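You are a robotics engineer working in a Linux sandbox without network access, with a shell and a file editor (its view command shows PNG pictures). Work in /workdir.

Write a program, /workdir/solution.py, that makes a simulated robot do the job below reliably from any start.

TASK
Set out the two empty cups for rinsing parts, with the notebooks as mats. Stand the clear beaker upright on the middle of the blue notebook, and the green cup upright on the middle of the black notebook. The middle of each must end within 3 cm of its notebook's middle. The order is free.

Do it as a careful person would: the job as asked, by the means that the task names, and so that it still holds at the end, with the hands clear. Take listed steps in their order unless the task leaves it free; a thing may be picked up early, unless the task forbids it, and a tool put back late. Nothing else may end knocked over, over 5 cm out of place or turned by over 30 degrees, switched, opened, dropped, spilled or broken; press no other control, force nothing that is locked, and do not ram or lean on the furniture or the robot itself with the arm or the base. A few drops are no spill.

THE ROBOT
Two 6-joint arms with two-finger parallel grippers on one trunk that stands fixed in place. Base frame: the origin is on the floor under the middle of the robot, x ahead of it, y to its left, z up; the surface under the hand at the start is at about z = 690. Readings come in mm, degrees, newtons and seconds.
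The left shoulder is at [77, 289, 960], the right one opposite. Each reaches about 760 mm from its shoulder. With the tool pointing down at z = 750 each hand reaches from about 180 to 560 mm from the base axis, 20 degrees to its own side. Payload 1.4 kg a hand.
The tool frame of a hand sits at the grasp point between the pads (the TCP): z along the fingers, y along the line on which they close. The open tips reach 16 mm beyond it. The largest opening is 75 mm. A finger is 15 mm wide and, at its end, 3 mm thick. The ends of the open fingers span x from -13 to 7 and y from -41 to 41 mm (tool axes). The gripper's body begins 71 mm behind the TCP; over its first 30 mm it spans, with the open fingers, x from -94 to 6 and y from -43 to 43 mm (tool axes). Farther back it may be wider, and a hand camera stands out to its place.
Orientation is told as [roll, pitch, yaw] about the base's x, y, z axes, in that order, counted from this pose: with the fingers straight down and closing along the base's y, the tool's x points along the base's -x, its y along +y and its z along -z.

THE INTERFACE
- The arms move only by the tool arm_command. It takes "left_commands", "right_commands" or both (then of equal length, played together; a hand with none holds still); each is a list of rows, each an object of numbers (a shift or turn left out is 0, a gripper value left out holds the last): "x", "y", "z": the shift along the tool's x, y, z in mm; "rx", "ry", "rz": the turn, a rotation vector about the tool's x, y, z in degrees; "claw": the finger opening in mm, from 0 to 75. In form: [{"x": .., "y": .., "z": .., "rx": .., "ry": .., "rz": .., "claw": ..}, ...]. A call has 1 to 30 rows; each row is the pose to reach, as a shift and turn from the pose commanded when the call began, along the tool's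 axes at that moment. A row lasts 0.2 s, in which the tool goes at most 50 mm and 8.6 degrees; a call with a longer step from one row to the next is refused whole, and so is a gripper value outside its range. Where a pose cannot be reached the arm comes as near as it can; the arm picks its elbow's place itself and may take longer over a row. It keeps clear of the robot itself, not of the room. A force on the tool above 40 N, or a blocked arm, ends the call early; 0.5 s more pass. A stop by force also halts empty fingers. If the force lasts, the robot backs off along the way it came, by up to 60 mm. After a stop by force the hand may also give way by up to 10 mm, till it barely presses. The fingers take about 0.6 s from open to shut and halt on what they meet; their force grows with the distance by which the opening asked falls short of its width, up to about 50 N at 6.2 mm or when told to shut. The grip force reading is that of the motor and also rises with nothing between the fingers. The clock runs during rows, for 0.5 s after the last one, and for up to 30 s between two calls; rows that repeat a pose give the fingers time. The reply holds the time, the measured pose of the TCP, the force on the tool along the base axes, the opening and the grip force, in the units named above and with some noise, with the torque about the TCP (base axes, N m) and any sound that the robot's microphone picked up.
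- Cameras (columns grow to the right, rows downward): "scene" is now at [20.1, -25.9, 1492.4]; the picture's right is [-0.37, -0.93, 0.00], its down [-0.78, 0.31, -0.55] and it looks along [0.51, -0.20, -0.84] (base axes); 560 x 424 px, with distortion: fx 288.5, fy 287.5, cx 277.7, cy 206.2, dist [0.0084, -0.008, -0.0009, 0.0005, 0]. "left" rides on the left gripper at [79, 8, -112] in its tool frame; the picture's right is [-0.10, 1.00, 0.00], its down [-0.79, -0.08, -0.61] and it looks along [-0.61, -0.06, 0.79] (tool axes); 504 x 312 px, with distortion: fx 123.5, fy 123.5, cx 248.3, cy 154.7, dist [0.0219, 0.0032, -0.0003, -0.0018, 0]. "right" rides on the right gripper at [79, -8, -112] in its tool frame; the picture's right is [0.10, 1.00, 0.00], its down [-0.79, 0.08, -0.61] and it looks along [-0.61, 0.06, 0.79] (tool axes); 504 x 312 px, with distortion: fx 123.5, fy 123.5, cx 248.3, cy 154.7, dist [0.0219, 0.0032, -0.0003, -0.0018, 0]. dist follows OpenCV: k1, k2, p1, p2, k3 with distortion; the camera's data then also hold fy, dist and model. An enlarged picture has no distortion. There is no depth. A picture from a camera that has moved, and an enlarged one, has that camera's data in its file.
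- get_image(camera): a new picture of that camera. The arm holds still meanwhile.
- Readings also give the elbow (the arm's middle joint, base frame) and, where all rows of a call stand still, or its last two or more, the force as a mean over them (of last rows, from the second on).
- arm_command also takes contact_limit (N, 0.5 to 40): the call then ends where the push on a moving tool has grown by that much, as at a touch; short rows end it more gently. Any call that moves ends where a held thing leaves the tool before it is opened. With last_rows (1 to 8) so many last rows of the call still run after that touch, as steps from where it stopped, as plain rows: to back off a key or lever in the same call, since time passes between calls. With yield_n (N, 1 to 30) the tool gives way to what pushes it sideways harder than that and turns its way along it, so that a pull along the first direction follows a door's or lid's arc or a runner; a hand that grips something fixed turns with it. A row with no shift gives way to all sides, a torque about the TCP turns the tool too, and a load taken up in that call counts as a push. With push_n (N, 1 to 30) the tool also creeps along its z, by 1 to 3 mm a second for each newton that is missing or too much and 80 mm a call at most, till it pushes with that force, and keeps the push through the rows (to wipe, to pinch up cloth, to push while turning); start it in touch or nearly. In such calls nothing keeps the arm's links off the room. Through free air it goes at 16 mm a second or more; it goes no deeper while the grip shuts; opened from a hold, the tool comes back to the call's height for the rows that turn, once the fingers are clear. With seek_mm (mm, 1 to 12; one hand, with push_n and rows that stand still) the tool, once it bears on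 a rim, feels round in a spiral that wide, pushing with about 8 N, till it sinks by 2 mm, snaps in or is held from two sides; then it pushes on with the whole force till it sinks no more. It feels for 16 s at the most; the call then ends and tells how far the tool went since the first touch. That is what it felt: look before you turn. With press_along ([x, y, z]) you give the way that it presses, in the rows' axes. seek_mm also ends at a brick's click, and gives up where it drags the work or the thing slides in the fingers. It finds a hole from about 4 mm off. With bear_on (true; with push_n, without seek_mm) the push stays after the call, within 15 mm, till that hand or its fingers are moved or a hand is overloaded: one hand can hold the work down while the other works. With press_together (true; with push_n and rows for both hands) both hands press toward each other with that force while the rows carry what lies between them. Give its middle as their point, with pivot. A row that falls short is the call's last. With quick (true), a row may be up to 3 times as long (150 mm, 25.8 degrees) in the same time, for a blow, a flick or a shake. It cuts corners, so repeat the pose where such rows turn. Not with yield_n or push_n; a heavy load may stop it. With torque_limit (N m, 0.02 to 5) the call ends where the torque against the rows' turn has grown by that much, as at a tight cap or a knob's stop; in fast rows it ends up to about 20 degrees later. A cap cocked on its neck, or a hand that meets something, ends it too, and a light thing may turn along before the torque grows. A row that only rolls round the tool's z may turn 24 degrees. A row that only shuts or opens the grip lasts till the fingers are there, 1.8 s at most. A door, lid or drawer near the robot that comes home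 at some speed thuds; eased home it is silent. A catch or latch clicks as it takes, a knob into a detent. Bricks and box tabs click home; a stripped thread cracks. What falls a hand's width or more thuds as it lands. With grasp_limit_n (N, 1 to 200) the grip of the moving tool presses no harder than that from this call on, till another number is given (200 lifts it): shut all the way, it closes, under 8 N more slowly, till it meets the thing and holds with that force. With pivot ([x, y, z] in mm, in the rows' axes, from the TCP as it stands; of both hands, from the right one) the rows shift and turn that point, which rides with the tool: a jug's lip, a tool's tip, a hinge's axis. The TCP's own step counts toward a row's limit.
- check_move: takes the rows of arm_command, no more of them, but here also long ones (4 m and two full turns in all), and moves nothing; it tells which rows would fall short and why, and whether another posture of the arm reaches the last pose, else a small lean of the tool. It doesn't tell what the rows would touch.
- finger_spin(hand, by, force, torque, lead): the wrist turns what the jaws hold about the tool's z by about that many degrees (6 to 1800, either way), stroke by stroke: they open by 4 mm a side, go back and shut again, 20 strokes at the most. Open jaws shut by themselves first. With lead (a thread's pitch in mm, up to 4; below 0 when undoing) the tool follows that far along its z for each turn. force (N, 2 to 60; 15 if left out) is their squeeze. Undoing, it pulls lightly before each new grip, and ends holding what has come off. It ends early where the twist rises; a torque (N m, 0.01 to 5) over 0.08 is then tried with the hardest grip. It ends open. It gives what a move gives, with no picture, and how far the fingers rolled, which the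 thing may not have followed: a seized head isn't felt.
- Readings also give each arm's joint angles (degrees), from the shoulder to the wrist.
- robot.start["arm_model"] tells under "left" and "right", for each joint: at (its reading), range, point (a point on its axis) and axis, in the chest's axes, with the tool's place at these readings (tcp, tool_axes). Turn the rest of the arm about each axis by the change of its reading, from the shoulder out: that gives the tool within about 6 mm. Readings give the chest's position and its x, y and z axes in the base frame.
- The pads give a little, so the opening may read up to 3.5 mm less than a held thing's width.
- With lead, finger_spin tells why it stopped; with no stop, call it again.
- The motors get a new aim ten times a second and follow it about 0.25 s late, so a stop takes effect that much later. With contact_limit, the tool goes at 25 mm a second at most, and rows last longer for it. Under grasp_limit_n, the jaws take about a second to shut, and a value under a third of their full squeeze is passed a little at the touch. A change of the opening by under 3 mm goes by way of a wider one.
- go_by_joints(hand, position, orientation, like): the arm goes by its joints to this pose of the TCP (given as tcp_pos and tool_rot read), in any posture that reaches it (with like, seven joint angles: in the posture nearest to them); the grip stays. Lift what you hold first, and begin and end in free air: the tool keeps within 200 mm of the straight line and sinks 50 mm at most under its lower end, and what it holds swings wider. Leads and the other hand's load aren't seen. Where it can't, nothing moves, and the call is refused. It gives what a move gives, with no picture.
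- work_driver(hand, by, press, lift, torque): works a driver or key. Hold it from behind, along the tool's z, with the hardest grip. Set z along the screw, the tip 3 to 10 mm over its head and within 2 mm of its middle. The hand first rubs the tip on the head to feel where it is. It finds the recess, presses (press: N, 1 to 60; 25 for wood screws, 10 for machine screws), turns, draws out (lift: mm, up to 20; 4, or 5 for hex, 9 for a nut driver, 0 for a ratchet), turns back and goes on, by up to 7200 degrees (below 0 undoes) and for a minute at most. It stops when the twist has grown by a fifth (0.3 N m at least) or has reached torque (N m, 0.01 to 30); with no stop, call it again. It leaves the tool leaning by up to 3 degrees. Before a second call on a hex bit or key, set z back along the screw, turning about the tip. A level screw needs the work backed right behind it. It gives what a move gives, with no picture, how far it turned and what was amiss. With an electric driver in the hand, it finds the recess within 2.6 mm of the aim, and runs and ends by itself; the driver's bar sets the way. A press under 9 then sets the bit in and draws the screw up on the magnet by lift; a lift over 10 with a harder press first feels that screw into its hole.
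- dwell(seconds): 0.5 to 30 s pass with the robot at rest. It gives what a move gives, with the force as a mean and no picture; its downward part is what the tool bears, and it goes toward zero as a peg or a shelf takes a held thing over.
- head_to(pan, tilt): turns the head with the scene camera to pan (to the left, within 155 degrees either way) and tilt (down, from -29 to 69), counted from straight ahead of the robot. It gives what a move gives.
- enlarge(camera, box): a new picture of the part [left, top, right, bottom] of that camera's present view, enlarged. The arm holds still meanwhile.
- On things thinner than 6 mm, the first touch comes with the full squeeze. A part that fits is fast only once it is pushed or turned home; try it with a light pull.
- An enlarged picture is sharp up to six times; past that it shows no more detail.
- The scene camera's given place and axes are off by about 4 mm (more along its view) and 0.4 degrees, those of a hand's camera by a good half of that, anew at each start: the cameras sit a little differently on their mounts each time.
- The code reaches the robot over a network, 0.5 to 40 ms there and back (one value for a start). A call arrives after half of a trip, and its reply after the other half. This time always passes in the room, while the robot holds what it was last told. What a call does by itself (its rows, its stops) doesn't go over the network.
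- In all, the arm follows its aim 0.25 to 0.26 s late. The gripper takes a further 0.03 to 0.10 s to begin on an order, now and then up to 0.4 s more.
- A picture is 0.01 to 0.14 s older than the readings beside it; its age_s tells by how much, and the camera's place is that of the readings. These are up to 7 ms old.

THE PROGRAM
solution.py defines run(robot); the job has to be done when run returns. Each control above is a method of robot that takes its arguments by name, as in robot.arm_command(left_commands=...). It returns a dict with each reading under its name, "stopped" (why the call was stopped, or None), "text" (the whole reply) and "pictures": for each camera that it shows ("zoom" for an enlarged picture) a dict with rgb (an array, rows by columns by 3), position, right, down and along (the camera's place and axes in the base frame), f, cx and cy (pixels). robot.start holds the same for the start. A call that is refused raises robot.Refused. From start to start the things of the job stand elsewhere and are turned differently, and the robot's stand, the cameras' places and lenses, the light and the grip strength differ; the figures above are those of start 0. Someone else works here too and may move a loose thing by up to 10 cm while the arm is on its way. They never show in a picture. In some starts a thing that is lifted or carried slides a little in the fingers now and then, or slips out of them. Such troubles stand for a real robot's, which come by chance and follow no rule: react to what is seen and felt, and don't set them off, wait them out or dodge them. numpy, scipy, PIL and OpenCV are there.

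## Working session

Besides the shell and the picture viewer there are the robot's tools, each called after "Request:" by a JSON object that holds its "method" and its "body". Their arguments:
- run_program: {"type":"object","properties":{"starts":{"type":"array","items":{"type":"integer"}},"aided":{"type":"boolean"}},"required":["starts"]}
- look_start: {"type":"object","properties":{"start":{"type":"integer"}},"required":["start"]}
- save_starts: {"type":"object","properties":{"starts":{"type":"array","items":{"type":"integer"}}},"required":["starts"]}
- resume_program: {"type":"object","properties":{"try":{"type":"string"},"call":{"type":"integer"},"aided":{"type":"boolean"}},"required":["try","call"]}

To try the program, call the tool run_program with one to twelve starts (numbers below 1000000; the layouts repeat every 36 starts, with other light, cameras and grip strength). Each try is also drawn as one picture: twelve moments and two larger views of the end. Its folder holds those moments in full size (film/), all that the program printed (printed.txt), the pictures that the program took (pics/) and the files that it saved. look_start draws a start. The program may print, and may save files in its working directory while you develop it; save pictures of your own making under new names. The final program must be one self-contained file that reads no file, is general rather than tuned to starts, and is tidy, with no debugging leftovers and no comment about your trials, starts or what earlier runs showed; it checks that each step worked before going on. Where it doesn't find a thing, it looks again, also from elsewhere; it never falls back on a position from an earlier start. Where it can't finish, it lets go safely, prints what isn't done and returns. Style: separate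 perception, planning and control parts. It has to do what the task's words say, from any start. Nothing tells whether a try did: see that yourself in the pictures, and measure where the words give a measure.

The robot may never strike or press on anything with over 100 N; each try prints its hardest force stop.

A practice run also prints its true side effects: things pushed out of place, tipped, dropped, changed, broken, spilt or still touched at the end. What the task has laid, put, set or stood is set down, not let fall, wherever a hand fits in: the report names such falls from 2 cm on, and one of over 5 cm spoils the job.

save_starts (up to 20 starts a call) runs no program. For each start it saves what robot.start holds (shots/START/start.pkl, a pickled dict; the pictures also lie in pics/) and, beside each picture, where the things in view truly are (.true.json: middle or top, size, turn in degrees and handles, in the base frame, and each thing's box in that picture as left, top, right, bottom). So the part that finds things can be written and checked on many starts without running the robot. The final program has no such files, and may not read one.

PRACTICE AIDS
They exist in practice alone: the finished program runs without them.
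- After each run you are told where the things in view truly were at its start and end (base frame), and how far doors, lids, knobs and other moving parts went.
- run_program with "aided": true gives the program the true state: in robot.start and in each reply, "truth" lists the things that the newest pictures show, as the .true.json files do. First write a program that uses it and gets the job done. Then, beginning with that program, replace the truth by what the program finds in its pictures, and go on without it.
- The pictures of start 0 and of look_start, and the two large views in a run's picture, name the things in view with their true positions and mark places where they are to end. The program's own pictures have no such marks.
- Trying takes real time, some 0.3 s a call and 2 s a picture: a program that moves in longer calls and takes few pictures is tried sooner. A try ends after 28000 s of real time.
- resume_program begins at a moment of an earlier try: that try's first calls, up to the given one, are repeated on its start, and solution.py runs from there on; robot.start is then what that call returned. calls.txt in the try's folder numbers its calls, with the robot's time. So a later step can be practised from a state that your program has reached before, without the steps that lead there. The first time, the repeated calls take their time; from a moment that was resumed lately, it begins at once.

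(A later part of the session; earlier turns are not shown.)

View /workdir/dev/view.png

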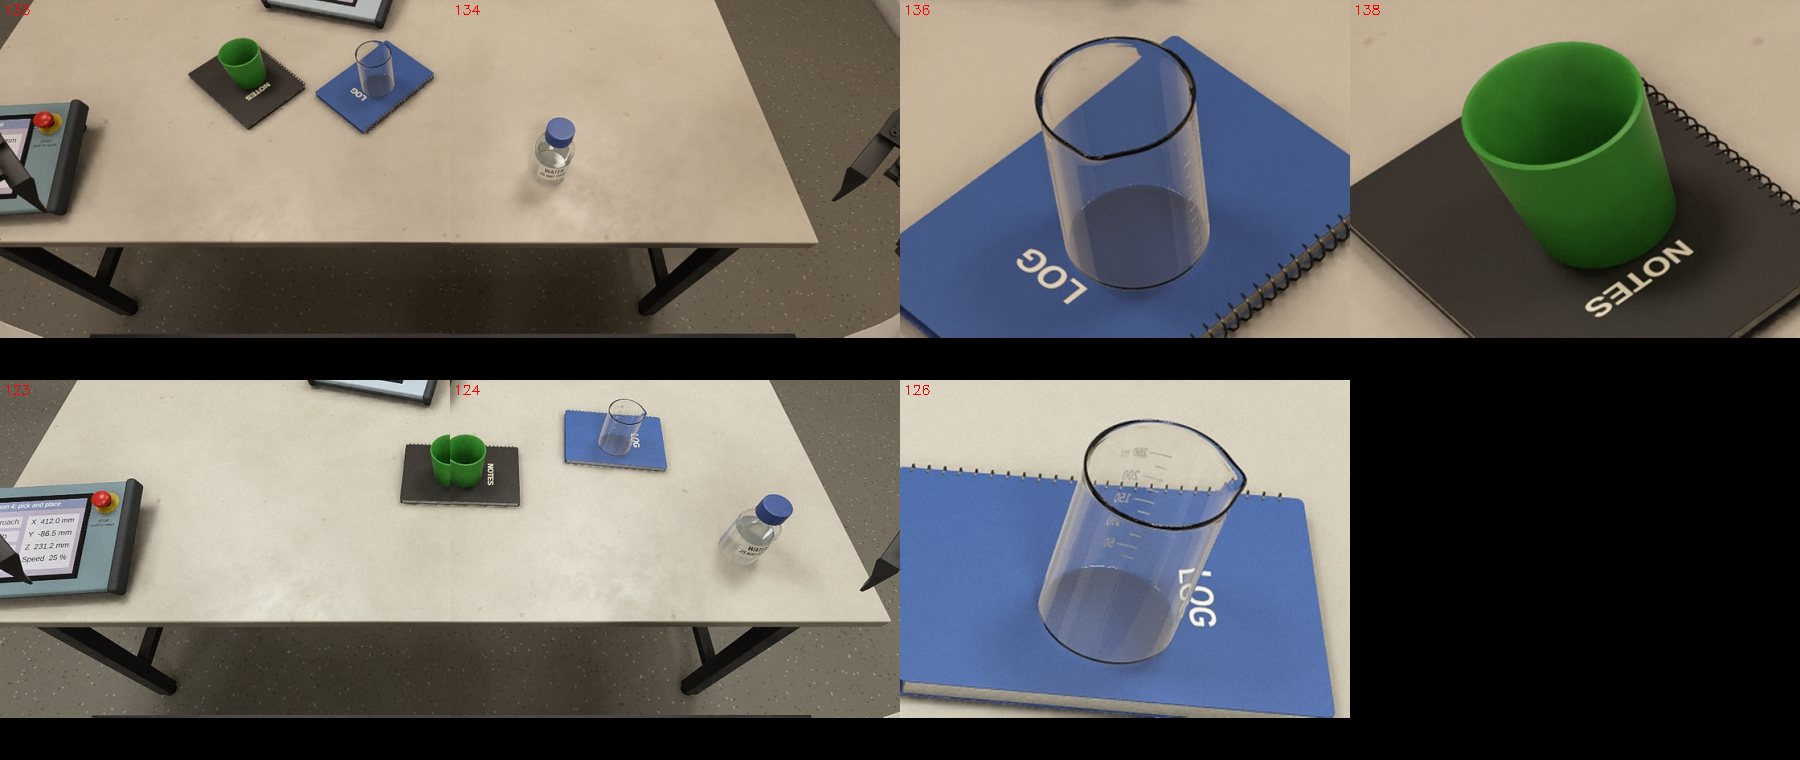

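```bash
cd /workdir/dev && cat build.sh && wc -l src/* && cat src/a_head.py src/b_see.py
```

```text
cd /workdir; cat dev/src/{a_head,b_see,c_plan,d_arm,e_job}.py > dev/final.py
if [ "$1" = final ]; then cp dev/final.py solution.py; else cat dev/final.py dev/src/z_log.py $1 > solution.py; fi
python3 -c "import solution"
  158 src/a_head.py
  414 src/b_see.py
  258 src/c_plan.py
  149 src/d_arm.py
   73 src/e_aided.py
  144 src/e_job.py
    5 src/x_tilt.py
   52 src/z_log.py
 1253 total
"""Stand the clear beaker on the blue notebook and the green cup on the black one.

Both cups are about as wide as the jaws open, so they are pinched by the wall, one finger
inside and one outside. The head camera maps the table, a hand camera guides the pinch, and
the cup is carried low, lowered until the notebook bears it, and checked from the head again.

Lengths are in mm and angles in degrees, in the base frame unless said otherwise.
"""
from collections import Counter
from contextlib import suppress
from dataclasses import dataclass, field, replace
from functools import cached_property
from itertools import permutations, product

import cv2
import numpy as np
from scipy.spatial.transform import Rotation, Slerp

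# ======================================================================================
# The things of the job
# ======================================================================================

TABLE_Z = 690.0
NOTEBOOK_SIZE = (210.0, 152.0)
NOTEBOOK_TOP = TABLE_Z + 13.0
BOTTLE_RADIUS, BOTTLE_CAP_RADIUS, BOTTLE_TOP = 35.0, 23.5, TABLE_Z + 142.0
SIDES = ("left", "right")
UP = np.array([0.0, 0.0, 1.0])
FINGERS_DOWN = np.diag([-1.0, 1.0, -1.0])


@dataclass(frozen=True)
class CupKind:
    name: str
    mat: str
    rim_radius: float
    foot_radius: float
    height: float

    @property
    def flare(self):
        """Angle by which the wall leans outward."""
        return np.degrees(np.arctan2(self.rim_radius - self.foot_radius, self.height))


BEAKER = CupKind("clear beaker", "blue", 34.5, 33.0, 95.0)
GREEN_CUP = CupKind("green cup", "black", 40.0, 31.5, 76.0)
CUP_KINDS = (BEAKER, GREEN_CUP)


@dataclass
class Cup:
    kind: CupKind
    middle: np.ndarray
    axis: np.ndarray = field(default_factory=UP.copy)
    spout: np.ndarray = None

    @property
    def rim(self):
        return self.middle + self.axis * self.kind.height / 2

    @property
    def foot(self):
        return self.middle - self.axis * self.kind.height / 2

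    @property
    def upright(self):
        return self.axis[2] > np.cos(np.radians(7.0))

    def into_frame(self, position, axes):
        return Cup(self.kind, (self.middle - position) @ axes, self.axis @ axes)

    def out_of_frame(self, position, axes):
        return Cup(self.kind, position + axes @ self.middle, axes @ self.axis)


@dataclass
class Notebook:
    middle: np.ndarray
    yaw: float

    def distance(self, xy):
        """How far points lie outside the cover; negative inside it."""
        local = (np.asarray(xy) - self.middle) @ turn("z", self.yaw)[:2, :2]
        beyond = np.abs(local) - np.array(NOTEBOOK_SIZE) / 2
        return norm(np.maximum(beyond, 0)) + np.minimum(beyond.max(axis=-1), 0)


@dataclass
class Table:
    """What is known about the things on the table."""
    cups: dict = field(default_factory=dict)
    notebooks: dict = field(default_factory=dict)
    bottle: np.ndarray = None

    def notebook_distance(self, xy):
        return np.min([book.distance(xy) for book in self.notebooks.values()], axis=0)

    def with_cup_at(self, kind, xy, floor):
        return replace(self, cups={**self.cups, kind: Cup(kind, at_height(xy, floor + kind.height / 2))})

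    def miss(self, kind):
        """How far a cup stands from its notebook's middle; infinite unless seen upright."""
        cup, notebook = self.cups.get(kind), self.notebooks.get(kind.mat)
        return norm(cup.middle[:2] - notebook.middle) if cup and notebook and cup.upright else np.inf


def norm(vectors):
    return np.linalg.norm(vectors, axis=-1)


def unit(vectors):
    return vectors / np.maximum(norm(vectors), 1e-9)[..., None]


def dot(a, b):
    return np.sum(a * b, axis=-1)


def turn(axis, degrees):
    """Rotation matrices about a base axis, one for each angle given."""
    degrees = np.asarray(degrees, float)
    matrices = Rotation.from_euler(axis, degrees.reshape(-1, 1), degrees=True).as_matrix()
    return matrices.reshape(degrees.shape + (3, 3))


def at_height(xy, z):
    xy = np.asarray(xy, float)[..., :2]
    return np.concatenate([xy, np.broadcast_to(z, xy.shape[:-1])[..., None]], axis=-1)


def bearing(vectors):
    return np.degrees(np.arctan2(vectors[..., 1], vectors[..., 0]))


def wrap(degrees):
    return (degrees + 180.0) % 360.0 - 180.0


def tool_pose(readings, side):
    """Measured place and axes of a hand's TCP."""
    axes = Rotation.from_euler("xyz", readings[side + "_tool_rot"], degrees=True).as_matrix()
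    return np.array(readings[side + "_tcp_pos"], float), axes @ FINGERS_DOWN


# Balls (x, y, z, radius in the tool frame) that cover fingers, body, wrist and camera.
HAND_BALLS = np.array([
    [-3, 26, 5, 12], [-3, -26, 5, 12], [-10, 30, -25, 18], [-10, -30, -25, 18],
    [-20, 34, -55, 26], [-20, -34, -55, 26], [-20, 28, -86, 30], [-20, -28, -86, 30],
    [-68, 28, -86, 30], [-68, -28, -86, 30], [-44, 0, -130, 38], [-44, 0, -175, 50],
    [-44, 0, -240, 55], [20, 0, -115, 16], [50, 0, -115, 16], [85, 0, -120, 30]], float)


def hand_balls(position, axes):
    """Middles of the hand's balls for one or many tool poses."""
    return position[..., None, :] + HAND_BALLS[:, :3] @ np.swapaxes(axes, -1, -2)


# ======================================================================================
# Perception
# ======================================================================================

WORK_AREA = np.array([[200.0, -680.0], [980.0, 680.0]])
SEARCH_RADIUS = 140.0   # how far from its last place a thing is looked for first
DIRECTIONS = 8          # lines and edges are sorted by their direction in the picture
GOOD_FIT = 0.5          # share of an outline that has to match


class View:
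    """An undistorted picture with its camera, and the cues that are drawn from it."""

    def __init__(self, picture):
        self.rgb = picture["rgb"].astype(np.float32)
        self.eye = np.array(picture["position"], float)
        self.axes = np.array([picture["right"], picture["down"], picture["along"]], float)
        self.focal, self.centre = picture["f"], np.array([picture["cx"], picture["cy"]])
        self.size = np.array(self.rgb.shape[1::-1])
        self.hidden = np.zeros(self.rgb.shape[:2], np.uint8)

    def depth(self, points):
        return np.maximum((points - self.eye) @ self.axes[2], 10.0)

    def project(self, points):
        seen = (points - self.eye) @ self.axes.T
        return seen[..., :2] * (self.focal / np.maximum(seen[..., 2:], 10.0)) + self.centre

    def pixels(self, uv):
        """Rows and columns at picture points, and whether anything can be seen there."""
        whole = np.rint(uv).astype(np.int32)
        inside = np.clip(whole, 0, self.size - 1)
        rows, columns = inside[..., 1], inside[..., 0]
        in_picture = (rows == whole[..., 1]) & (columns == whole[..., 0])
        return rows, columns, in_picture & (self.hidden[rows, columns] == 0)

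    def hide(self, middles, radii):
        """Mark what lies behind these balls as not seen."""
        rays = unit(middles - self.eye)
        first = unit(np.cross(rays, self.axes[1]))
        ring = turn("z", np.arange(0, 360, 20))[:, :2, 0]
        for middle, radius, plane in zip(middles, radii, np.stack([first, np.cross(rays, first)], 1)):
            cv2.fillConvexPoly(self.hidden, self.project(middle + radius * ring @ plane).astype(np.int32), 1)

    @cached_property
    def colours(self):
        """Masks of the green, blue and black pixels, judged against the pale table."""
        smooth = cv2.GaussianBlur(self.rgb, (0, 0), 1.0)
        grey = smooth.mean(axis=2)
        low, high = np.percentile(grey, [70, 92])
        red, green, blue = cv2.split(smooth / np.median(smooth[(grey >= low) & (grey <= high)], axis=0))
        is_green = green - np.maximum(red, blue) > 0.18 * green + 0.012
        is_blue = blue - red > 0.18 * blue + 0.04
        return {"green": is_green, "blue": is_blue & ~is_green,
                "black": (red + green + blue < 1.85) & ~is_green & ~is_blue}

    @cached_property
    def brightness(self):
        return np.log(self.rgb.mean(axis=2) + 25.0)

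    @cached_property
    def green_edges(self):
        return trace(self.colours["green"].astype(np.float32), 3.0, edge_strength, 0.5)

    @cached_property
    def faint_edges(self):
        grain = np.median(np.abs(self.brightness[:, 2:] - self.brightness[:, :-2]))
        return trace(self.brightness, 3.5, edge_strength, max(0.018, 2.2 * grain))

    @cached_property
    def dark_lines(self):
        return trace(self.brightness, 2.5, line_strength, 0.1)


def edge_strength(across):
    """Height of a step across the line, and where it peaks."""
    before, here, after = (np.abs(across(offset + 1) - across(offset - 1)) for offset in (-1, 0, 1))
    return here, here >= np.maximum(before, after)


def line_strength(across):
    """How much darker a line is than both its sides, and where it is darkest."""
    line = across(0)
    sides = np.maximum(*(np.minimum(across(width), across(-width)) for width in (2.5, 5)))
    return sides - line, line <= np.minimum(across(1), across(-1))


def trace(image, length, strength_of, threshold):
    """For each direction, every pixel's distance to the nearest edge or line that runs so.
    `strength_of` gets the image, smoothed along the direction, as a function of a shift across."""
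    y, x = np.mgrid[-7:8, -7:8]
    found = []
    for angle in np.arange(DIRECTIONS) * np.pi / DIRECTIONS:
        cos, sin = np.cos(angle), np.sin(angle)
        kernel = np.exp(-0.5 * (((x * cos + y * sin) / length) ** 2 + ((y * cos - x * sin) / 0.8) ** 2))
        smooth = cv2.filter2D(image, -1, kernel / kernel.sum())
        found.append(strength_of(lambda offset: cv2.warpAffine(
            smooth, np.array([[1, 0, -sin * offset], [0, 1, cos * offset]]), smooth.shape[::-1],
            borderMode=cv2.BORDER_REPLICATE)))
    needed = np.maximum(threshold, 0.8 * np.max([strength for strength, _ in found], axis=0))
    return np.minimum([cv2.distanceTransform(np.uint8(~(peak & (strength > needed))), cv2.DIST_L2, 5)
                       for strength, peak in found], 1e3)


def outline(cup, middles, axes, eye):
    """Rim, foot and the two sides of a cup at many poses, as curves in space, and for the
    points of rim and foot whether they lie on the silhouette as seen from `eye`."""
    kind = cup.kind
    rise = dot(eye - middles, axes)
    toward = eye - middles - rise[:, None] * axes
    first = unit(toward)[:, None]
    second = np.cross(axes[:, None], first)

    def radius(level):
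        return kind.foot_radius + (level + 0.5) * (kind.rim_radius - kind.foot_radius)

    def spokes(angles):
        return np.cos(angles)[..., None] * first + np.sin(angles)[..., None] * second

    def wall(directions, level):
        return middles[:, None] + level * kind.height * axes[:, None] + radius(level) * directions

    angles = np.linspace(-np.pi, np.pi, 33)
    graze = np.arccos(np.clip(radius(rise / kind.height) / norm(toward), -1, 1))[:, None]
    around = spokes(angles)
    rim, foot = wall(around, 0.5), wall(around, -0.5)
    if cup.spout is not None:
        rim = rim + around * spout_bulge(around @ cup.spout)[..., None]
    levels = np.linspace(-0.45, 0.45, 9)[:, None]
    facing = np.abs(angles[1:] + angles[:-1]) / 2 < graze
    return (rim, foot, wall(spokes(graze), levels), wall(spokes(-graze), levels),
            facing != (rise[:, None] > kind.height / 2), facing != (rise[:, None] < -kind.height / 2))


def spout_bulge(cosine):
    """How far the beaker's rim stands out, by the cosine of the angle from its spout."""
    return 4.0 * np.maximum(1 - np.degrees(np.arccos(np.clip(cosine, -1, 1))) / 22.0, 0)


def match_outline(view, cup, middles, axes, tolerance):
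    """For many poses of a cup: the share of its outline that the picture bears out to within
    about `tolerance` mm, and the share that could be seen at all."""
    rim, foot, left, right, rim_outermost, foot_outermost = outline(cup, middles, axes, view.eye)
    if cup.kind is BEAKER:
        parts = [(rim, view.dark_lines, 1.0), (foot, view.faint_edges, 0.25),
                 (left, view.faint_edges, 0.8), (right, view.faint_edges, 0.8)]
    else:
        parts = [(rim, view.green_edges, rim_outermost), (foot, view.green_edges, foot_outermost),
                 (left, view.green_edges, 1.0), (right, view.green_edges, 1.0),
                 (rim, view.faint_edges, 0.4 * ~rim_outermost)]
    slack = np.maximum(tolerance * view.focal / view.depth(middles), 1.5)[:, None]
    # Seen edge-on, both halves of the rim fall on one line, which may count only once.
    rim_worth = np.interp(np.abs(dot(unit(view.eye - rim.mean(axis=1)), axes)), [0.02, 0.08], [0.5, 1.0])
    matched = seen = total = 0.0
    for curve, distances, weight in parts:
        uv = view.project(curve)
        direction = np.rint(bearing(np.diff(uv, axis=1)) * DIRECTIONS / 180).astype(int) % DIRECTIONS
        rows, columns, visible = view.pixels((uv[:, 1:] + uv[:, :-1]) / 2)
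        closeness = np.exp(-0.5 * (distances[direction, rows, columns] / slack) ** 2)
        matched = matched + np.sum(weight * visible * closeness, axis=1) * (rim_worth if curve is rim else 1)
        seen = seen + np.sum(weight * visible, axis=1)
        total = total + np.sum(weight * np.ones(visible.shape), axis=1)
    return matched / total, seen / total


def best_pose(view, cup, to_pose, seeds, spread, penalty=lambda values: 0.0):
    """Search from the best few seeds for the values whose pose fits the picture best.
    Returns the Cup at that pose and how well it fits, from 0 to 1."""
    def rate(values, tolerance):
        matched, seen = match_outline(view, cup, *to_pose(values), tolerance)
        return matched + 0.35 * (1 - seen) - penalty(values)

    ratings = np.concatenate([rate(seeds[first:first + 4000], 3.5) for first in range(0, len(seeds), 4000)])
    generator, results = np.random.default_rng(0), []
    for _ in range(4):
        mean, covariance = seeds[np.argmax(ratings)], np.diag(np.square(spread))
        ratings[norm((seeds - mean) / spread) < 3.0] = -np.inf
        for tolerance in np.geomspace(3.5, 1.0, 9):
            values = generator.multivariate_normal(mean, covariance, 250)
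            elite = values[np.argsort(-rate(values, tolerance))[:25]]
            mean, covariance = elite.mean(axis=0), 0.15 * covariance + 1.2 * np.cov(elite.T)
        results.append(mean)
    results = np.array(results)
    middles, axes = to_pose(results[[np.argmax(rate(results, 1.2))]])
    matched, seen = match_outline(view, cup, middles, axes, 1.2)
    return replace(cup, middle=middles[0], axis=axes[0]), matched[0] / max(seen[0], 0.65)


def leaning(leans):
    """Unit vectors that lean from the vertical by (toward x, toward y) degrees."""
    angle = np.radians(norm(leans))
    return at_height(unit(leans) * np.sin(angle)[..., None], np.cos(angle))


def lean_of(axis):
    return unit(axis[:2]) * np.degrees(np.arccos(np.clip(axis[2], -1, 1)))


def grid(*ranges):
    return np.stack(np.meshgrid(*ranges, indexing="ij"), axis=-1)


def search_area(near, step, radius=SEARCH_RADIUS):
    """A grid of table points round `near`, or over the whole work area."""
    low, high = WORK_AREA if near is None else (near[:2] - radius, near[:2] + radius)
    return grid(np.arange(low[0], high[0], step), np.arange(low[1], high[1], step))


def find_resting_cup(view, cup, notebooks, near, radius=SEARCH_RADIUS, leans=((0.0, 0.0),)):
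    """Fit a cup that rests on the table or on a notebook, in a view from the head."""
    kind = cup.kind

    def to_pose(values):
        axes = leaning(values[:, 2:])
        lowest = values[:, :2] - axes[:, :2] * kind.height / 2
        on_book = np.any([book.distance(lowest) < 0 for book in notebooks.values()], axis=0)
        rise = kind.foot_radius * norm(axes[:, :2]) + kind.height / 2 * axes[:, 2]
        return at_height(values[:, :2], np.where(on_book, NOTEBOOK_TOP, TABLE_Z) + rise), axes

    places = search_area(near, 5.0, radius).reshape(-1, 2)
    if kind is GREEN_CUP:
        rows, columns, _ = view.pixels(view.project(at_height(places, TABLE_Z + 42.0)))
        places = places[view.colours["green"][rows, columns]]
    if not len(places):
        return cup, 0.0
    seeds = np.concatenate([np.hstack([places, np.broadcast_to(lean, places.shape)]) for lean in leans])
    return best_pose(view, cup, to_pose, seeds, np.array([4.0, 4.0, 4.0, 4.0]))


def find_cup_in_space(view, cup, reach, lean_spread):
    """Fit a cup within about `reach` mm of its expected pose, in a view from a hand."""
    def to_pose(values):
        axes = leaning(lean_of(cup.axis) + values[:, 3:])
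        return cup.rim + values[:, :3] - axes * cup.kind.height / 2, axes

    def penalty(values):
        return 0.03 * (norm(values[:, :3]) / reach) ** 2 + 0.01 * (norm(values[:, 3:]) / lean_spread) ** 2

    shifts, leans = np.linspace(-reach, reach, 11), np.array([-1.0, 0.0, 1.0]) * lean_spread
    seeds = grid(shifts, shifts, shifts, leans, leans).reshape(-1, 5)
    return best_pose(view, cup, to_pose, seeds, np.array([3.0, 3.0, 3.0, *[lean_spread / 2] * 2]), penalty)


def find_spout(view, cup):
    """The direction in which an upright beaker's rim stands out."""
    directions = turn("z", np.arange(0.0, 360.0, 6.0))[:, :, 0]
    matches = [match_outline(view, replace(cup, spout=direction), cup.middle[None], cup.axis[None], 1.0)[0]
               for direction in directions]
    return directions[np.argmax(matches)]


def find_notebook(view, colour, last=None):
    """Fit a notebook's cover to the pixels of its colour. Returns the Notebook and the share
    of its cover that bears it out. With `last`, the search keeps near that pose."""
    step, half = 2.5, np.arange(-62, 63)
    # The shaded edges of the pages look black too, which lowers the middle of what is seen.
    level = NOTEBOOK_TOP if colour == "blue" else (NOTEBOOK_TOP + TABLE_Z) / 2
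    places = search_area(None if last is None else last.middle, step, SEARCH_RADIUS + 160.0)
    rows, columns, visible = view.pixels(view.project(at_height(places, level)))
    visible &= ~view.colours["green"][rows, columns]
    coloured = (view.colours[colour][rows, columns] & visible).astype(np.float32)
    other = visible.astype(np.float32) - coloured
    moved = 0.0 if last is None else norm(places - last.middle)
    best, highest = None, -np.inf
    for yaw in np.arange(0.0, 180.0, 3.0):
        gap = Notebook(np.zeros(2), yaw).distance(step * grid(half, half))
        cover, border = gap < 0, (gap > 8) & (gap < 24)
        cover, border = cover / cover.sum(), border / border.sum()
        support = (cv2.filter2D(coloured, -1, cover - border, borderType=cv2.BORDER_REPLICATE)
                   - cv2.filter2D(other, -1, cover, borderType=cv2.BORDER_REPLICATE))
        support = support - 2e-4 * moved - (moved > SEARCH_RADIUS)
        peak = np.unravel_index(np.argmax(support), support.shape)
        if support[peak] > highest:
            best, highest = Notebook(places[peak], yaw), support[peak]
    return best, highest


def find_bottle(view, notebooks, last):
    """The rinse bottle's place from its blue cap; while that is hidden, its `last` place."""
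    step = 2.5
    caps = at_height(search_area(last, step, SEARCH_RADIUS + 50.0), BOTTLE_TOP - 10.0)
    rows, columns, visible = view.pixels(view.project(caps))
    blue = view.colours["blue"][rows, columns] & visible
    if "blue" in notebooks:
        behind = view.eye + (caps - view.eye) * (view.eye[2] - NOTEBOOK_TOP) / (view.eye[2] - caps[..., 2:])
        blue &= notebooks["blue"].distance(behind[..., :2]) > 8.0
    apart = step * norm(grid(np.arange(-20, 21), np.arange(-20, 21)))
    disc, border = apart < BOTTLE_CAP_RADIUS + 2.0, (apart > 38.0) & (apart < 50.0)
    support = cv2.filter2D(blue.astype(np.float32), -1, disc / disc.sum() - 2 * border / border.sum())
    peak = np.unravel_index(np.argmax(support), support.shape)
    return caps[peak][:2] if support[peak] > 0.5 else last


def join_tiles(tiles):
    """One picture out of enlargements that the same camera took side by side."""
    focal = tiles[0]["f"]
    scales = np.array([[focal / tile["f"]] for tile in tiles])
    lows = -np.array([[tile["cx"], tile["cy"]] for tile in tiles]) * scales
    highs = lows + (np.array([tile["rgb"].shape[1::-1] for tile in tiles]) - 1) * scales
    low, high = np.array([lows[:, 0].min(), lows[:, 1].max()]), np.array([highs[:, 0].max(), highs[:, 1].min()])
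    width, height = (high - low).astype(int)
    rgb = np.zeros((height, width, 3), np.uint8)
    for tile, (scale,), corner in zip(tiles, scales, lows - low):
        placed = cv2.warpAffine(tile["rgb"], np.c_[scale * np.eye(2), corner], (width, height),
                                borderMode=cv2.BORDER_REPLICATE)
        rgb[:, int(corner[0]):] = placed[:, int(corner[0]):]
    return dict(tiles[0], rgb=rgb, cx=-low[0], cy=-low[1])


def robot_balls(readings):
    """Middles and radii of balls that cover both arms with some margin."""
    middles, radii = [], []
    for side in SIDES:
        hand = hand_balls(*tool_pose(readings, side))
        forearm = np.linspace(hand[np.argmin(HAND_BALLS[:, 2])], readings[side + "_elbow"], 7)
        middles += [hand, forearm]
        radii += [1.4 * HAND_BALLS[:, 3] + 10.0, np.full(len(forearm), 70.0)]
    return np.concatenate(middles), np.concatenate(radii)


class Eyes:
    """Takes the pictures and turns them into places."""

    HEAD_POSES = ((0, 57), (-25, 52), (25, 52), (0, 66))

    def __init__(self, robot):
        self.robot = robot
        self.head = None

    def _turn_head(self, pose):
        if pose != self.head:
            self.robot.head_to(pan=pose[0], tilt=pose[1])
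            self.head = pose

    def _view(self, camera, points, tiles=1):
        """An enlarged View that takes in the points."""
        whole = View(self.robot.get_image(camera=camera)["pictures"][camera])
        uv = whole.project(points)
        low = np.clip(uv.min(axis=0), 0, whole.size - 40)
        high = np.clip(uv.max(axis=0), low + 40, whole.size)
        cuts = np.linspace(low[0], high[0], tiles + 1)
        boxes = [[int(left), int(low[1]), int(right), int(high[1])] for left, right in zip(cuts, cuts[1:])]
        return View(join_tiles([self.robot.enlarge(camera=camera, box=box)["pictures"]["zoom"] for box in boxes]))

    def _close_up(self, camera, middle):
        return self._view(camera, middle + 100.0 * np.vstack([np.eye(3), -np.eye(3)]))

    def _overview(self, readings):
        view = self._view("scene", at_height(grid(*WORK_AREA.T).reshape(-1, 2), TABLE_Z), tiles=2)
        view.hide(*robot_balls(readings))
        return view

    def _find_cup(self, view, kind, notebooks):
        """Look all over the table for a cup, and confirm the find in a close-up."""
        cup, fit = find_resting_cup(view, Cup(kind, np.zeros(3)), notebooks, None)
        if fit < GOOD_FIT / 2:
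            return None
        close = self._close_up("scene", cup.middle)
        cup, fit = find_resting_cup(close, cup, notebooks, cup.middle, 20.0, [lean_of(cup.axis), (0, 0)])
        if fit < GOOD_FIT:
            return None
        if cup.upright:
            cup = replace(cup, axis=UP, middle=cup.middle - UP * kind.foot_radius * norm(cup.axis[:2]))
        return replace(cup, spout=find_spout(close, cup)) if kind is BEAKER else cup

    def survey(self, readings, last):
        """Find everything afresh; what stays missing is looked for from other head poses."""
        table = Table(bottle=last.bottle)
        for pose in self.HEAD_POSES:
            self._turn_head(pose)
            view = self._overview(readings)
            for kind in CUP_KINDS:
                if kind.mat not in table.notebooks:
                    notebook, support = find_notebook(view, kind.mat)
                    if support > 0.45:
                        table.notebooks[kind.mat] = notebook
            for kind in CUP_KINDS:
                cup = table.cups.get(kind) or self._find_cup(view, kind, table.notebooks)
                if cup:
                    table.cups[kind] = cup
            table.bottle = find_bottle(view, table.notebooks, table.bottle)
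            if len(table.cups) == len(table.notebooks) == len(CUP_KINDS):
                break
        self._turn_head(self.HEAD_POSES[0])
        return table

    def update(self, table, readings, held):
        """Follow what has been moved while a cup is carried; hidden things keep their places."""
        view = self._overview(readings)
        view.hide(np.array([held.rim, held.middle, held.foot]), [held.kind.rim_radius + 12.0] * 3)
        table.cups[held.kind] = held
        for colour, last in table.notebooks.items():
            notebook, support = find_notebook(view, colour, last)
            if support > 0.6 and norm(notebook.middle - last.middle) > 12.0:
                table.notebooks[colour] = notebook
        for kind, last in table.cups.items():
            if kind is not held.kind:
                cup, fit = find_resting_cup(view, last, table.notebooks, last.middle)
                if fit > GOOD_FIT:
                    table.cups[kind] = cup
        table.bottle = find_bottle(view, table.notebooks, table.bottle)

    def sight(self, side, cup, reach):
        """The cup as a hand's camera sees it, in the frame of that arm's readings, or None."""
        found, fit = find_cup_in_space(self._close_up(side, cup.middle), cup, reach, 4.0)
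        return found if fit > GOOD_FIT and norm(found.rim - cup.rim) < 1.5 * reach else None

    def sight_held(self, side, cup):
        """The same for a cup in the fingers, which hide a part of it, and where it may have sunk."""
        sunk = replace(cup, middle=cup.middle - 6.0 * cup.axis)
        found, fit = find_cup_in_space(self._close_up(side, sunk.middle), sunk, 15.0, 8.0)
        return found if fit > 0.8 * GOOD_FIT else None
```

```bash
cd /workdir/dev && cat src/c_plan.py
```

```text
# ======================================================================================
# Planning
# ======================================================================================

HOVER, LOW_HOVER = 65.0, 45.0  # heights over the pinch from which the hand camera aims
CARRY_CLEARANCE = 22.0         # between a carried cup and what lies under it
PINCH_TILTS = (0, 10, 20, 28, 35, 42, 48, 54, 60)


class Reach:
    """Closed-form reach of one arm: a turret, three parallel joints and a two-joint wrist."""

    def __init__(self, start, side):
        model = start["arm_model"][side]
        chest, chest_axes = np.array(start["chest position"]), np.array(start["chest axes"])
        joints = chest + np.array(model["point"]) @ chest_axes
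        position, axes = tool_pose(start, side)
        self.hub = joints[0, :2]
        self.shoulder = np.array([norm(joints[1, :2] - self.hub), joints[1, 2]])
        self.upper_arm = norm(joints[3] - joints[1])
        self.forearm = norm(joints[4] - joints[3])
        wrist = joints[6] + axes[:, 2] * dot(joints[5] - joints[6], axes[:, 2])
        self.wrist_in_tool = (wrist - position) @ axes
        self.wrist_link = norm(joints[4] - wrist)
        now = self._solve(position, axes)[1]
        limits = np.array(model["range"])[4:] - np.array(model["at"])[4:, None]
        self.wrist_middle = np.array([now[0] + limits[0].mean(), 0.0, 0.0])
        self.wrist_span = (limits[:, 1] - limits[:, 0]) / 2

    def _solve(self, position, axes):
        """Distance from shoulder to forearm's end, and the wrist's bend, swing and roll."""
        wrist = position + axes @ self.wrist_in_tool
        outward = unit(at_height(wrist[..., :2] - self.hub, 0.0))
        across = np.cross(UP, outward)
        sideways = dot(axes[..., 2], across)
        link = unit(axes[..., 2] - sideways[..., None] * across)
        end = wrist - self.wrist_link * link
        out = dot(end - at_height(self.hub, 0.0), outward) - self.shoulder[0]
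        rise = end[..., 2] - self.shoulder[1]
        span = np.hypot(out, rise)
        cosine = (span ** 2 + self.forearm ** 2 - self.upper_arm ** 2) / (2 * span * self.forearm)
        forearm_pitch = np.arctan2(rise, out) - np.arccos(np.clip(cosine, -1, 1))
        bend = forearm_pitch - np.arctan2(link[..., 2], dot(link, outward))
        unrolled = np.cross(across, link)
        roll = np.arctan2(dot(axes[..., 1], unrolled), dot(axes[..., 0], unrolled))
        swing = np.arcsin(np.clip(sideways, -1, 1))
        angles = wrap(np.degrees(np.stack([bend, swing, roll], axis=-1)))
        return np.where(out > 40.0, span, 0.0), angles

    def spare(self, position, axes):
        """How much farther the arm could stretch at these poses; negative if out of reach."""
        span, angles = self._solve(position, axes)
        in_range = np.all(np.abs(angles - self.wrist_middle) < self.wrist_span - 4.0, axis=-1)
        return np.where(in_range & (span > 150.0), self.upper_arm + self.forearm - 4.0 - span, -1e3)

    def heading(self, xy):
        return bearing(np.asarray(xy)[..., :2] - self.hub)


@dataclass
class Pinch:
    """A grip on a cup's wall, told in a cup frame: origin at the cup's middle, z toward its
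    mouth, x the way that the fingers slant by `tilt`. The wall is pinched on the side `flank`
    of y. Once they are seen, `shift` and `twist` make up for the error in the arm's readings,
    and `slide` (in the tool frame) for how far the cup's foot has moved in the grip."""
    kind: CupKind
    tilt: float
    flank: int
    shift: np.ndarray = field(default_factory=lambda: np.zeros(3))
    twist: np.ndarray = field(default_factory=lambda: np.eye(3))
    slide: np.ndarray = field(default_factory=lambda: np.zeros(3))

    @property
    def risk(self):
        """A cost for the slant: it adds reach, but leaves less of the wall between the pads."""
        return ((self.tilt - 20.0) / 9.0) ** 2 + (max(self.tilt - 46.0, 0.0) / 2.5) ** 2

    def tool(self, middle, frame):
        """Tool poses for one or many poses of the cup frame."""
        # Slanting fingers span a long chord of the wall: keep it short, and centre it.
        slant = np.radians(self.tilt)
        depth = np.interp(self.tilt, [0, 28, 42, 60], [22, 18, 12, 3])
        behind = depth * np.tan(slant) + 7.0 / np.cos(slant)
        ahead = 16.0 * np.sin(slant) + 9.0 * np.cos(slant)
        radius = self.kind.rim_radius - 3.5 - depth * np.tan(np.radians(self.kind.flare))
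        place = np.array([(behind - ahead) / 2, self.flank * radius, self.kind.height / 2 - depth])
        # The pads taper, so the curved wall lies a few degrees askew between them.
        roll = self.flank * (np.interp(self.tilt, [20, 54], [5.0, 1.0]) - self.kind.flare)
        axes = frame @ turn("x", roll) @ turn("y", -self.tilt) @ FINGERS_DOWN @ self.twist
        return middle + frame @ place + self.shift - axes @ self.slide, axes

    def corrected(self, expected, seen, heading):
        """This pinch, set so that aiming at the cup `expected` meets the cup `seen`."""
        plain = Pinch(self.kind, self.tilt, self.flank)
        (aimed, aimed_axes), (met, met_axes) = (plain.tool(cup.middle, cup_frame(cup, heading))
                                                for cup in (expected, seen))
        return replace(self, shift=met - aimed, twist=aimed_axes.T @ met_axes)


def cup_frame(cup, heading):
    """The cup frame of a standing or leaning cup, for one or many headings."""
    lean = lean_of(cup.axis)
    return Rotation.from_rotvec([-lean[1], lean[0], 0.0], degrees=True).as_matrix() @ turn("z", heading)


@dataclass
class Transfer:
    """One arm moving one cup with one pinch.

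    Where the cup is held is told by a stance (x, y, skew, heel): the place where it would come
    to stand, the heading of the fingers less the arm's own, and the angle by which the cup is
    tipped back onto its heel, which adds reach."""
    side: str
    reach: Reach
    pinch: Pinch
    table: Table
    pick_heading: float = 0.0
    cost: float = np.inf

    def cup_pose(self, stances, floor):
        """Middles and frames of the cup in these stances, its lowest point at height `floor`."""
        kind, xy = self.pinch.kind, stances[..., :2]
        level = turn("z", self.reach.heading(xy) + stances[..., 2])
        frame = level @ turn("y", -stances[..., 3])
        heel = at_height(xy, floor) - kind.foot_radius * level[..., 0]
        return heel + frame @ np.array([kind.foot_radius, 0.0, kind.height / 2]), frame

    def carried(self, stances):
        """The cup's poses just clear of the table, and of any notebook near it."""
        gap = self.table.notebook_distance(stances[..., :2]) - self.pinch.kind.foot_radius
        ground = np.interp(gap, [25.0, 55.0], [NOTEBOOK_TOP, TABLE_Z])
        return self.cup_pose(stances, ground + CARRY_CLEARANCE)

    def _obstacles(self):
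        """Upright cylinders (place, radius, top) that the hand and its load have to avoid."""
        for kind, cup in self.table.cups.items():
            if kind is not self.pinch.kind:
                lying = norm(cup.axis[:2])
                yield cup.middle[:2], kind.rim_radius + 3.0 + 22.0 * lying, cup.rim[2] + kind.rim_radius * lying
        if self.table.bottle is not None:
            yield self.table.bottle, BOTTLE_RADIUS, BOTTLE_TOP

    def _pose_cost(self, middle, frame):
        """Penalty for holding the cup at these poses: infinite out of reach or in collision."""
        position, axes = self.pinch.tool(middle, frame)
        balls, radii = hand_balls(position, axes), HAND_BALLS[:, 3]
        room = np.min(balls[..., 2] - radii, axis=-1) - TABLE_Z + 15.0
        for place, radius, top in self._obstacles():
            aside = np.maximum(norm(balls[..., :2] - place) - radius, 0)
            hand = np.min(np.hypot(aside, np.maximum(balls[..., 2] - top, 0)) - radii, axis=-1)
            load = norm(middle[..., :2] - place) - radius - self.pinch.kind.rim_radius
            room = np.minimum(room, np.minimum(hand, load + 12.0))
        cost = (np.maximum(50.0 - room, 0) / 5.0) ** 2
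        return np.where((room > 0) & (self.reach.spare(position, axes) > 0), cost, np.inf)

    def plan_pick(self):
        """The cheapest heading for the pinch: its cost and that heading."""
        cup, skews = self.table.cups[self.pinch.kind], np.arange(-90.0, 91.0, 10.0)
        headings = self.reach.heading(cup.middle) + skews
        frames = cup_frame(cup, headings)
        costs = (skews / 25.0) ** 2 + self.pinch.risk
        for rise in (0.0, HOVER, 2 * HOVER):
            costs = costs + self._pose_cost(cup.middle + rise * UP, frames)
        if cup.spout is not None:
            apart = np.degrees(np.arccos(np.clip(self.pinch.flank * frames[..., 1] @ cup.spout, -1, 1)))
            costs = costs + np.maximum(65.0 - apart, 0) / 2
        return costs.min(), headings[costs.argmin()]

    def plan_place(self, goal):
        """The cheapest way to stand the cup at `goal`: its cost and that stance."""
        stances = grid(goal[:1], goal[1:2], np.arange(-90.0, 91.0, 10.0), np.arange(0.0, 19.0, 2.0)).reshape(-1, 4)
        spare = self.reach.spare(*self.pinch.tool(*self.carried(stances)))
        costs = (self._pose_cost(*self.cup_pose(stances, NOTEBOOK_TOP)) + (stances[:, 2] / 25.0) ** 2
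                 + stances[:, 3] + (stances[:, 3] / 3.0) ** 2 + (np.maximum(30.0 - spare, 0) / 5.0) ** 2)
        costs[spare <= 0] = np.inf
        return costs.min(), stances[costs.argmin()]

    def plan_route(self, start, goal):
        """The cheapest of a fan of arcs between two stances: its cost and its stances."""
        share = np.linspace(0, 1, 31)[:, None]
        sideways = unit(np.array([start[1] - goal[1], goal[0] - start[0], 0.0, 0.0]))
        bulges = np.array(list(product((0, -70, 70, -150, 150, -280, 280), repeat=2)), float)
        bow = 3 * share * (1 - share) * (bulges[:, :1, None] * (1 - share) + bulges[:, 1:, None] * share)
        stances = start + share * (goal - start) + bow * sideways
        stances[..., 0] = np.maximum(stances[..., 0], min(start[0], goal[0]))  # stay over the table
        costs = self._pose_cost(*self.carried(stances))[:, 1:]
        total = (costs.max(axis=1) + costs.mean(axis=1) + 0.01 * np.abs(bulges).sum(axis=1)
                 + 0.03 * norm(np.diff(stances[..., :2], axis=1)).sum(axis=1))
        return total.min(), stances[total.argmin()]

    def plan_leg(self, start, goal, length):
        """The stances of the next stretch toward the place `goal`, or None if there is no way."""
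        place_cost, last = self.plan_place(goal)
        route_cost, route = self.plan_route(start, last)
        if np.isinf(place_cost + route_cost):
            return None
        covered = np.cumsum(norm(np.diff(route[:, :2], axis=0)))
        return route[1:][covered <= covered[-1] / (covered[-1] // length + 1) + 5.0]

    def pick_stance(self):
        xy = self.table.cups[self.pinch.kind].middle[:2]
        return np.array([*xy, self.pick_heading - self.reach.heading(xy), 0.0])


class Planner:
    """Chooses the cup, the arm and the pinch for the next Transfer."""

    def __init__(self, reaches):
        self.reaches = reaches
        self.failures = Counter()

    def note_failure(self, transfer):
        """Have later plans favour another approach, which also gives another view."""
        pinch = transfer.pinch
        self.failures[pinch.kind, transfer.side, pinch.tilt, pinch.flank] += 1

    def _transfer(self, table, kind):
        """The cheapest Transfer of a cup onto its notebook, or None."""
        options = []
        for side, tilt, flank in product(SIDES, PINCH_TILTS, (1, -1)):
            option = Transfer(side, self.reaches[side], Pinch(kind, tilt, flank), table)
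            pick_cost, option.pick_heading = option.plan_pick()
            place_cost, goal = option.plan_place(table.notebooks[kind.mat].middle)
            option.cost = pick_cost + place_cost + 2.0 * self.failures[kind, side, tilt, flank] ** 2
            options.append((option, goal))
        best, lowest = None, np.inf
        for option, goal in sorted(options, key=lambda pair: pair[0].cost):
            if option.cost >= lowest:
                break
            option.cost += option.plan_route(option.pick_stance(), goal)[0]
            if option.cost < lowest:
                best, lowest = option, option.cost
        return best

    def next_transfer(self, table, kinds):
        """The first Transfer of the cheapest order in which to move these cups, or None."""
        seen = [kind for kind in kinds if kind in table.cups and kind.mat in table.notebooks]
        best, lowest = None, np.inf
        for first in seen:
            transfer = self._transfer(table, first)
            if transfer is None:
                continue
            after = table.with_cup_at(first, table.notebooks[first.mat].middle, NOTEBOOK_TOP)
            later = [self._transfer(after, kind) for kind in seen if kind is not first]
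            total = transfer.cost + sum(step.cost if step else 1e4 for step in later)
            if total < lowest:
                best, lowest = transfer, total
        return best

    def can_regrip(self, table, kind, xy):
        """Whether a cup would stand flat at this place, and could be gripped well there."""
        gap = table.notebook_distance(xy)
        if -25.0 < gap < kind.foot_radius + 20.0:
            return False
        transfer = self._transfer(table.with_cup_at(kind, xy, NOTEBOOK_TOP if gap < 0 else TABLE_Z), kind)
        return transfer is not None and transfer.pinch.tilt < PINCH_TILTS[-1]
```

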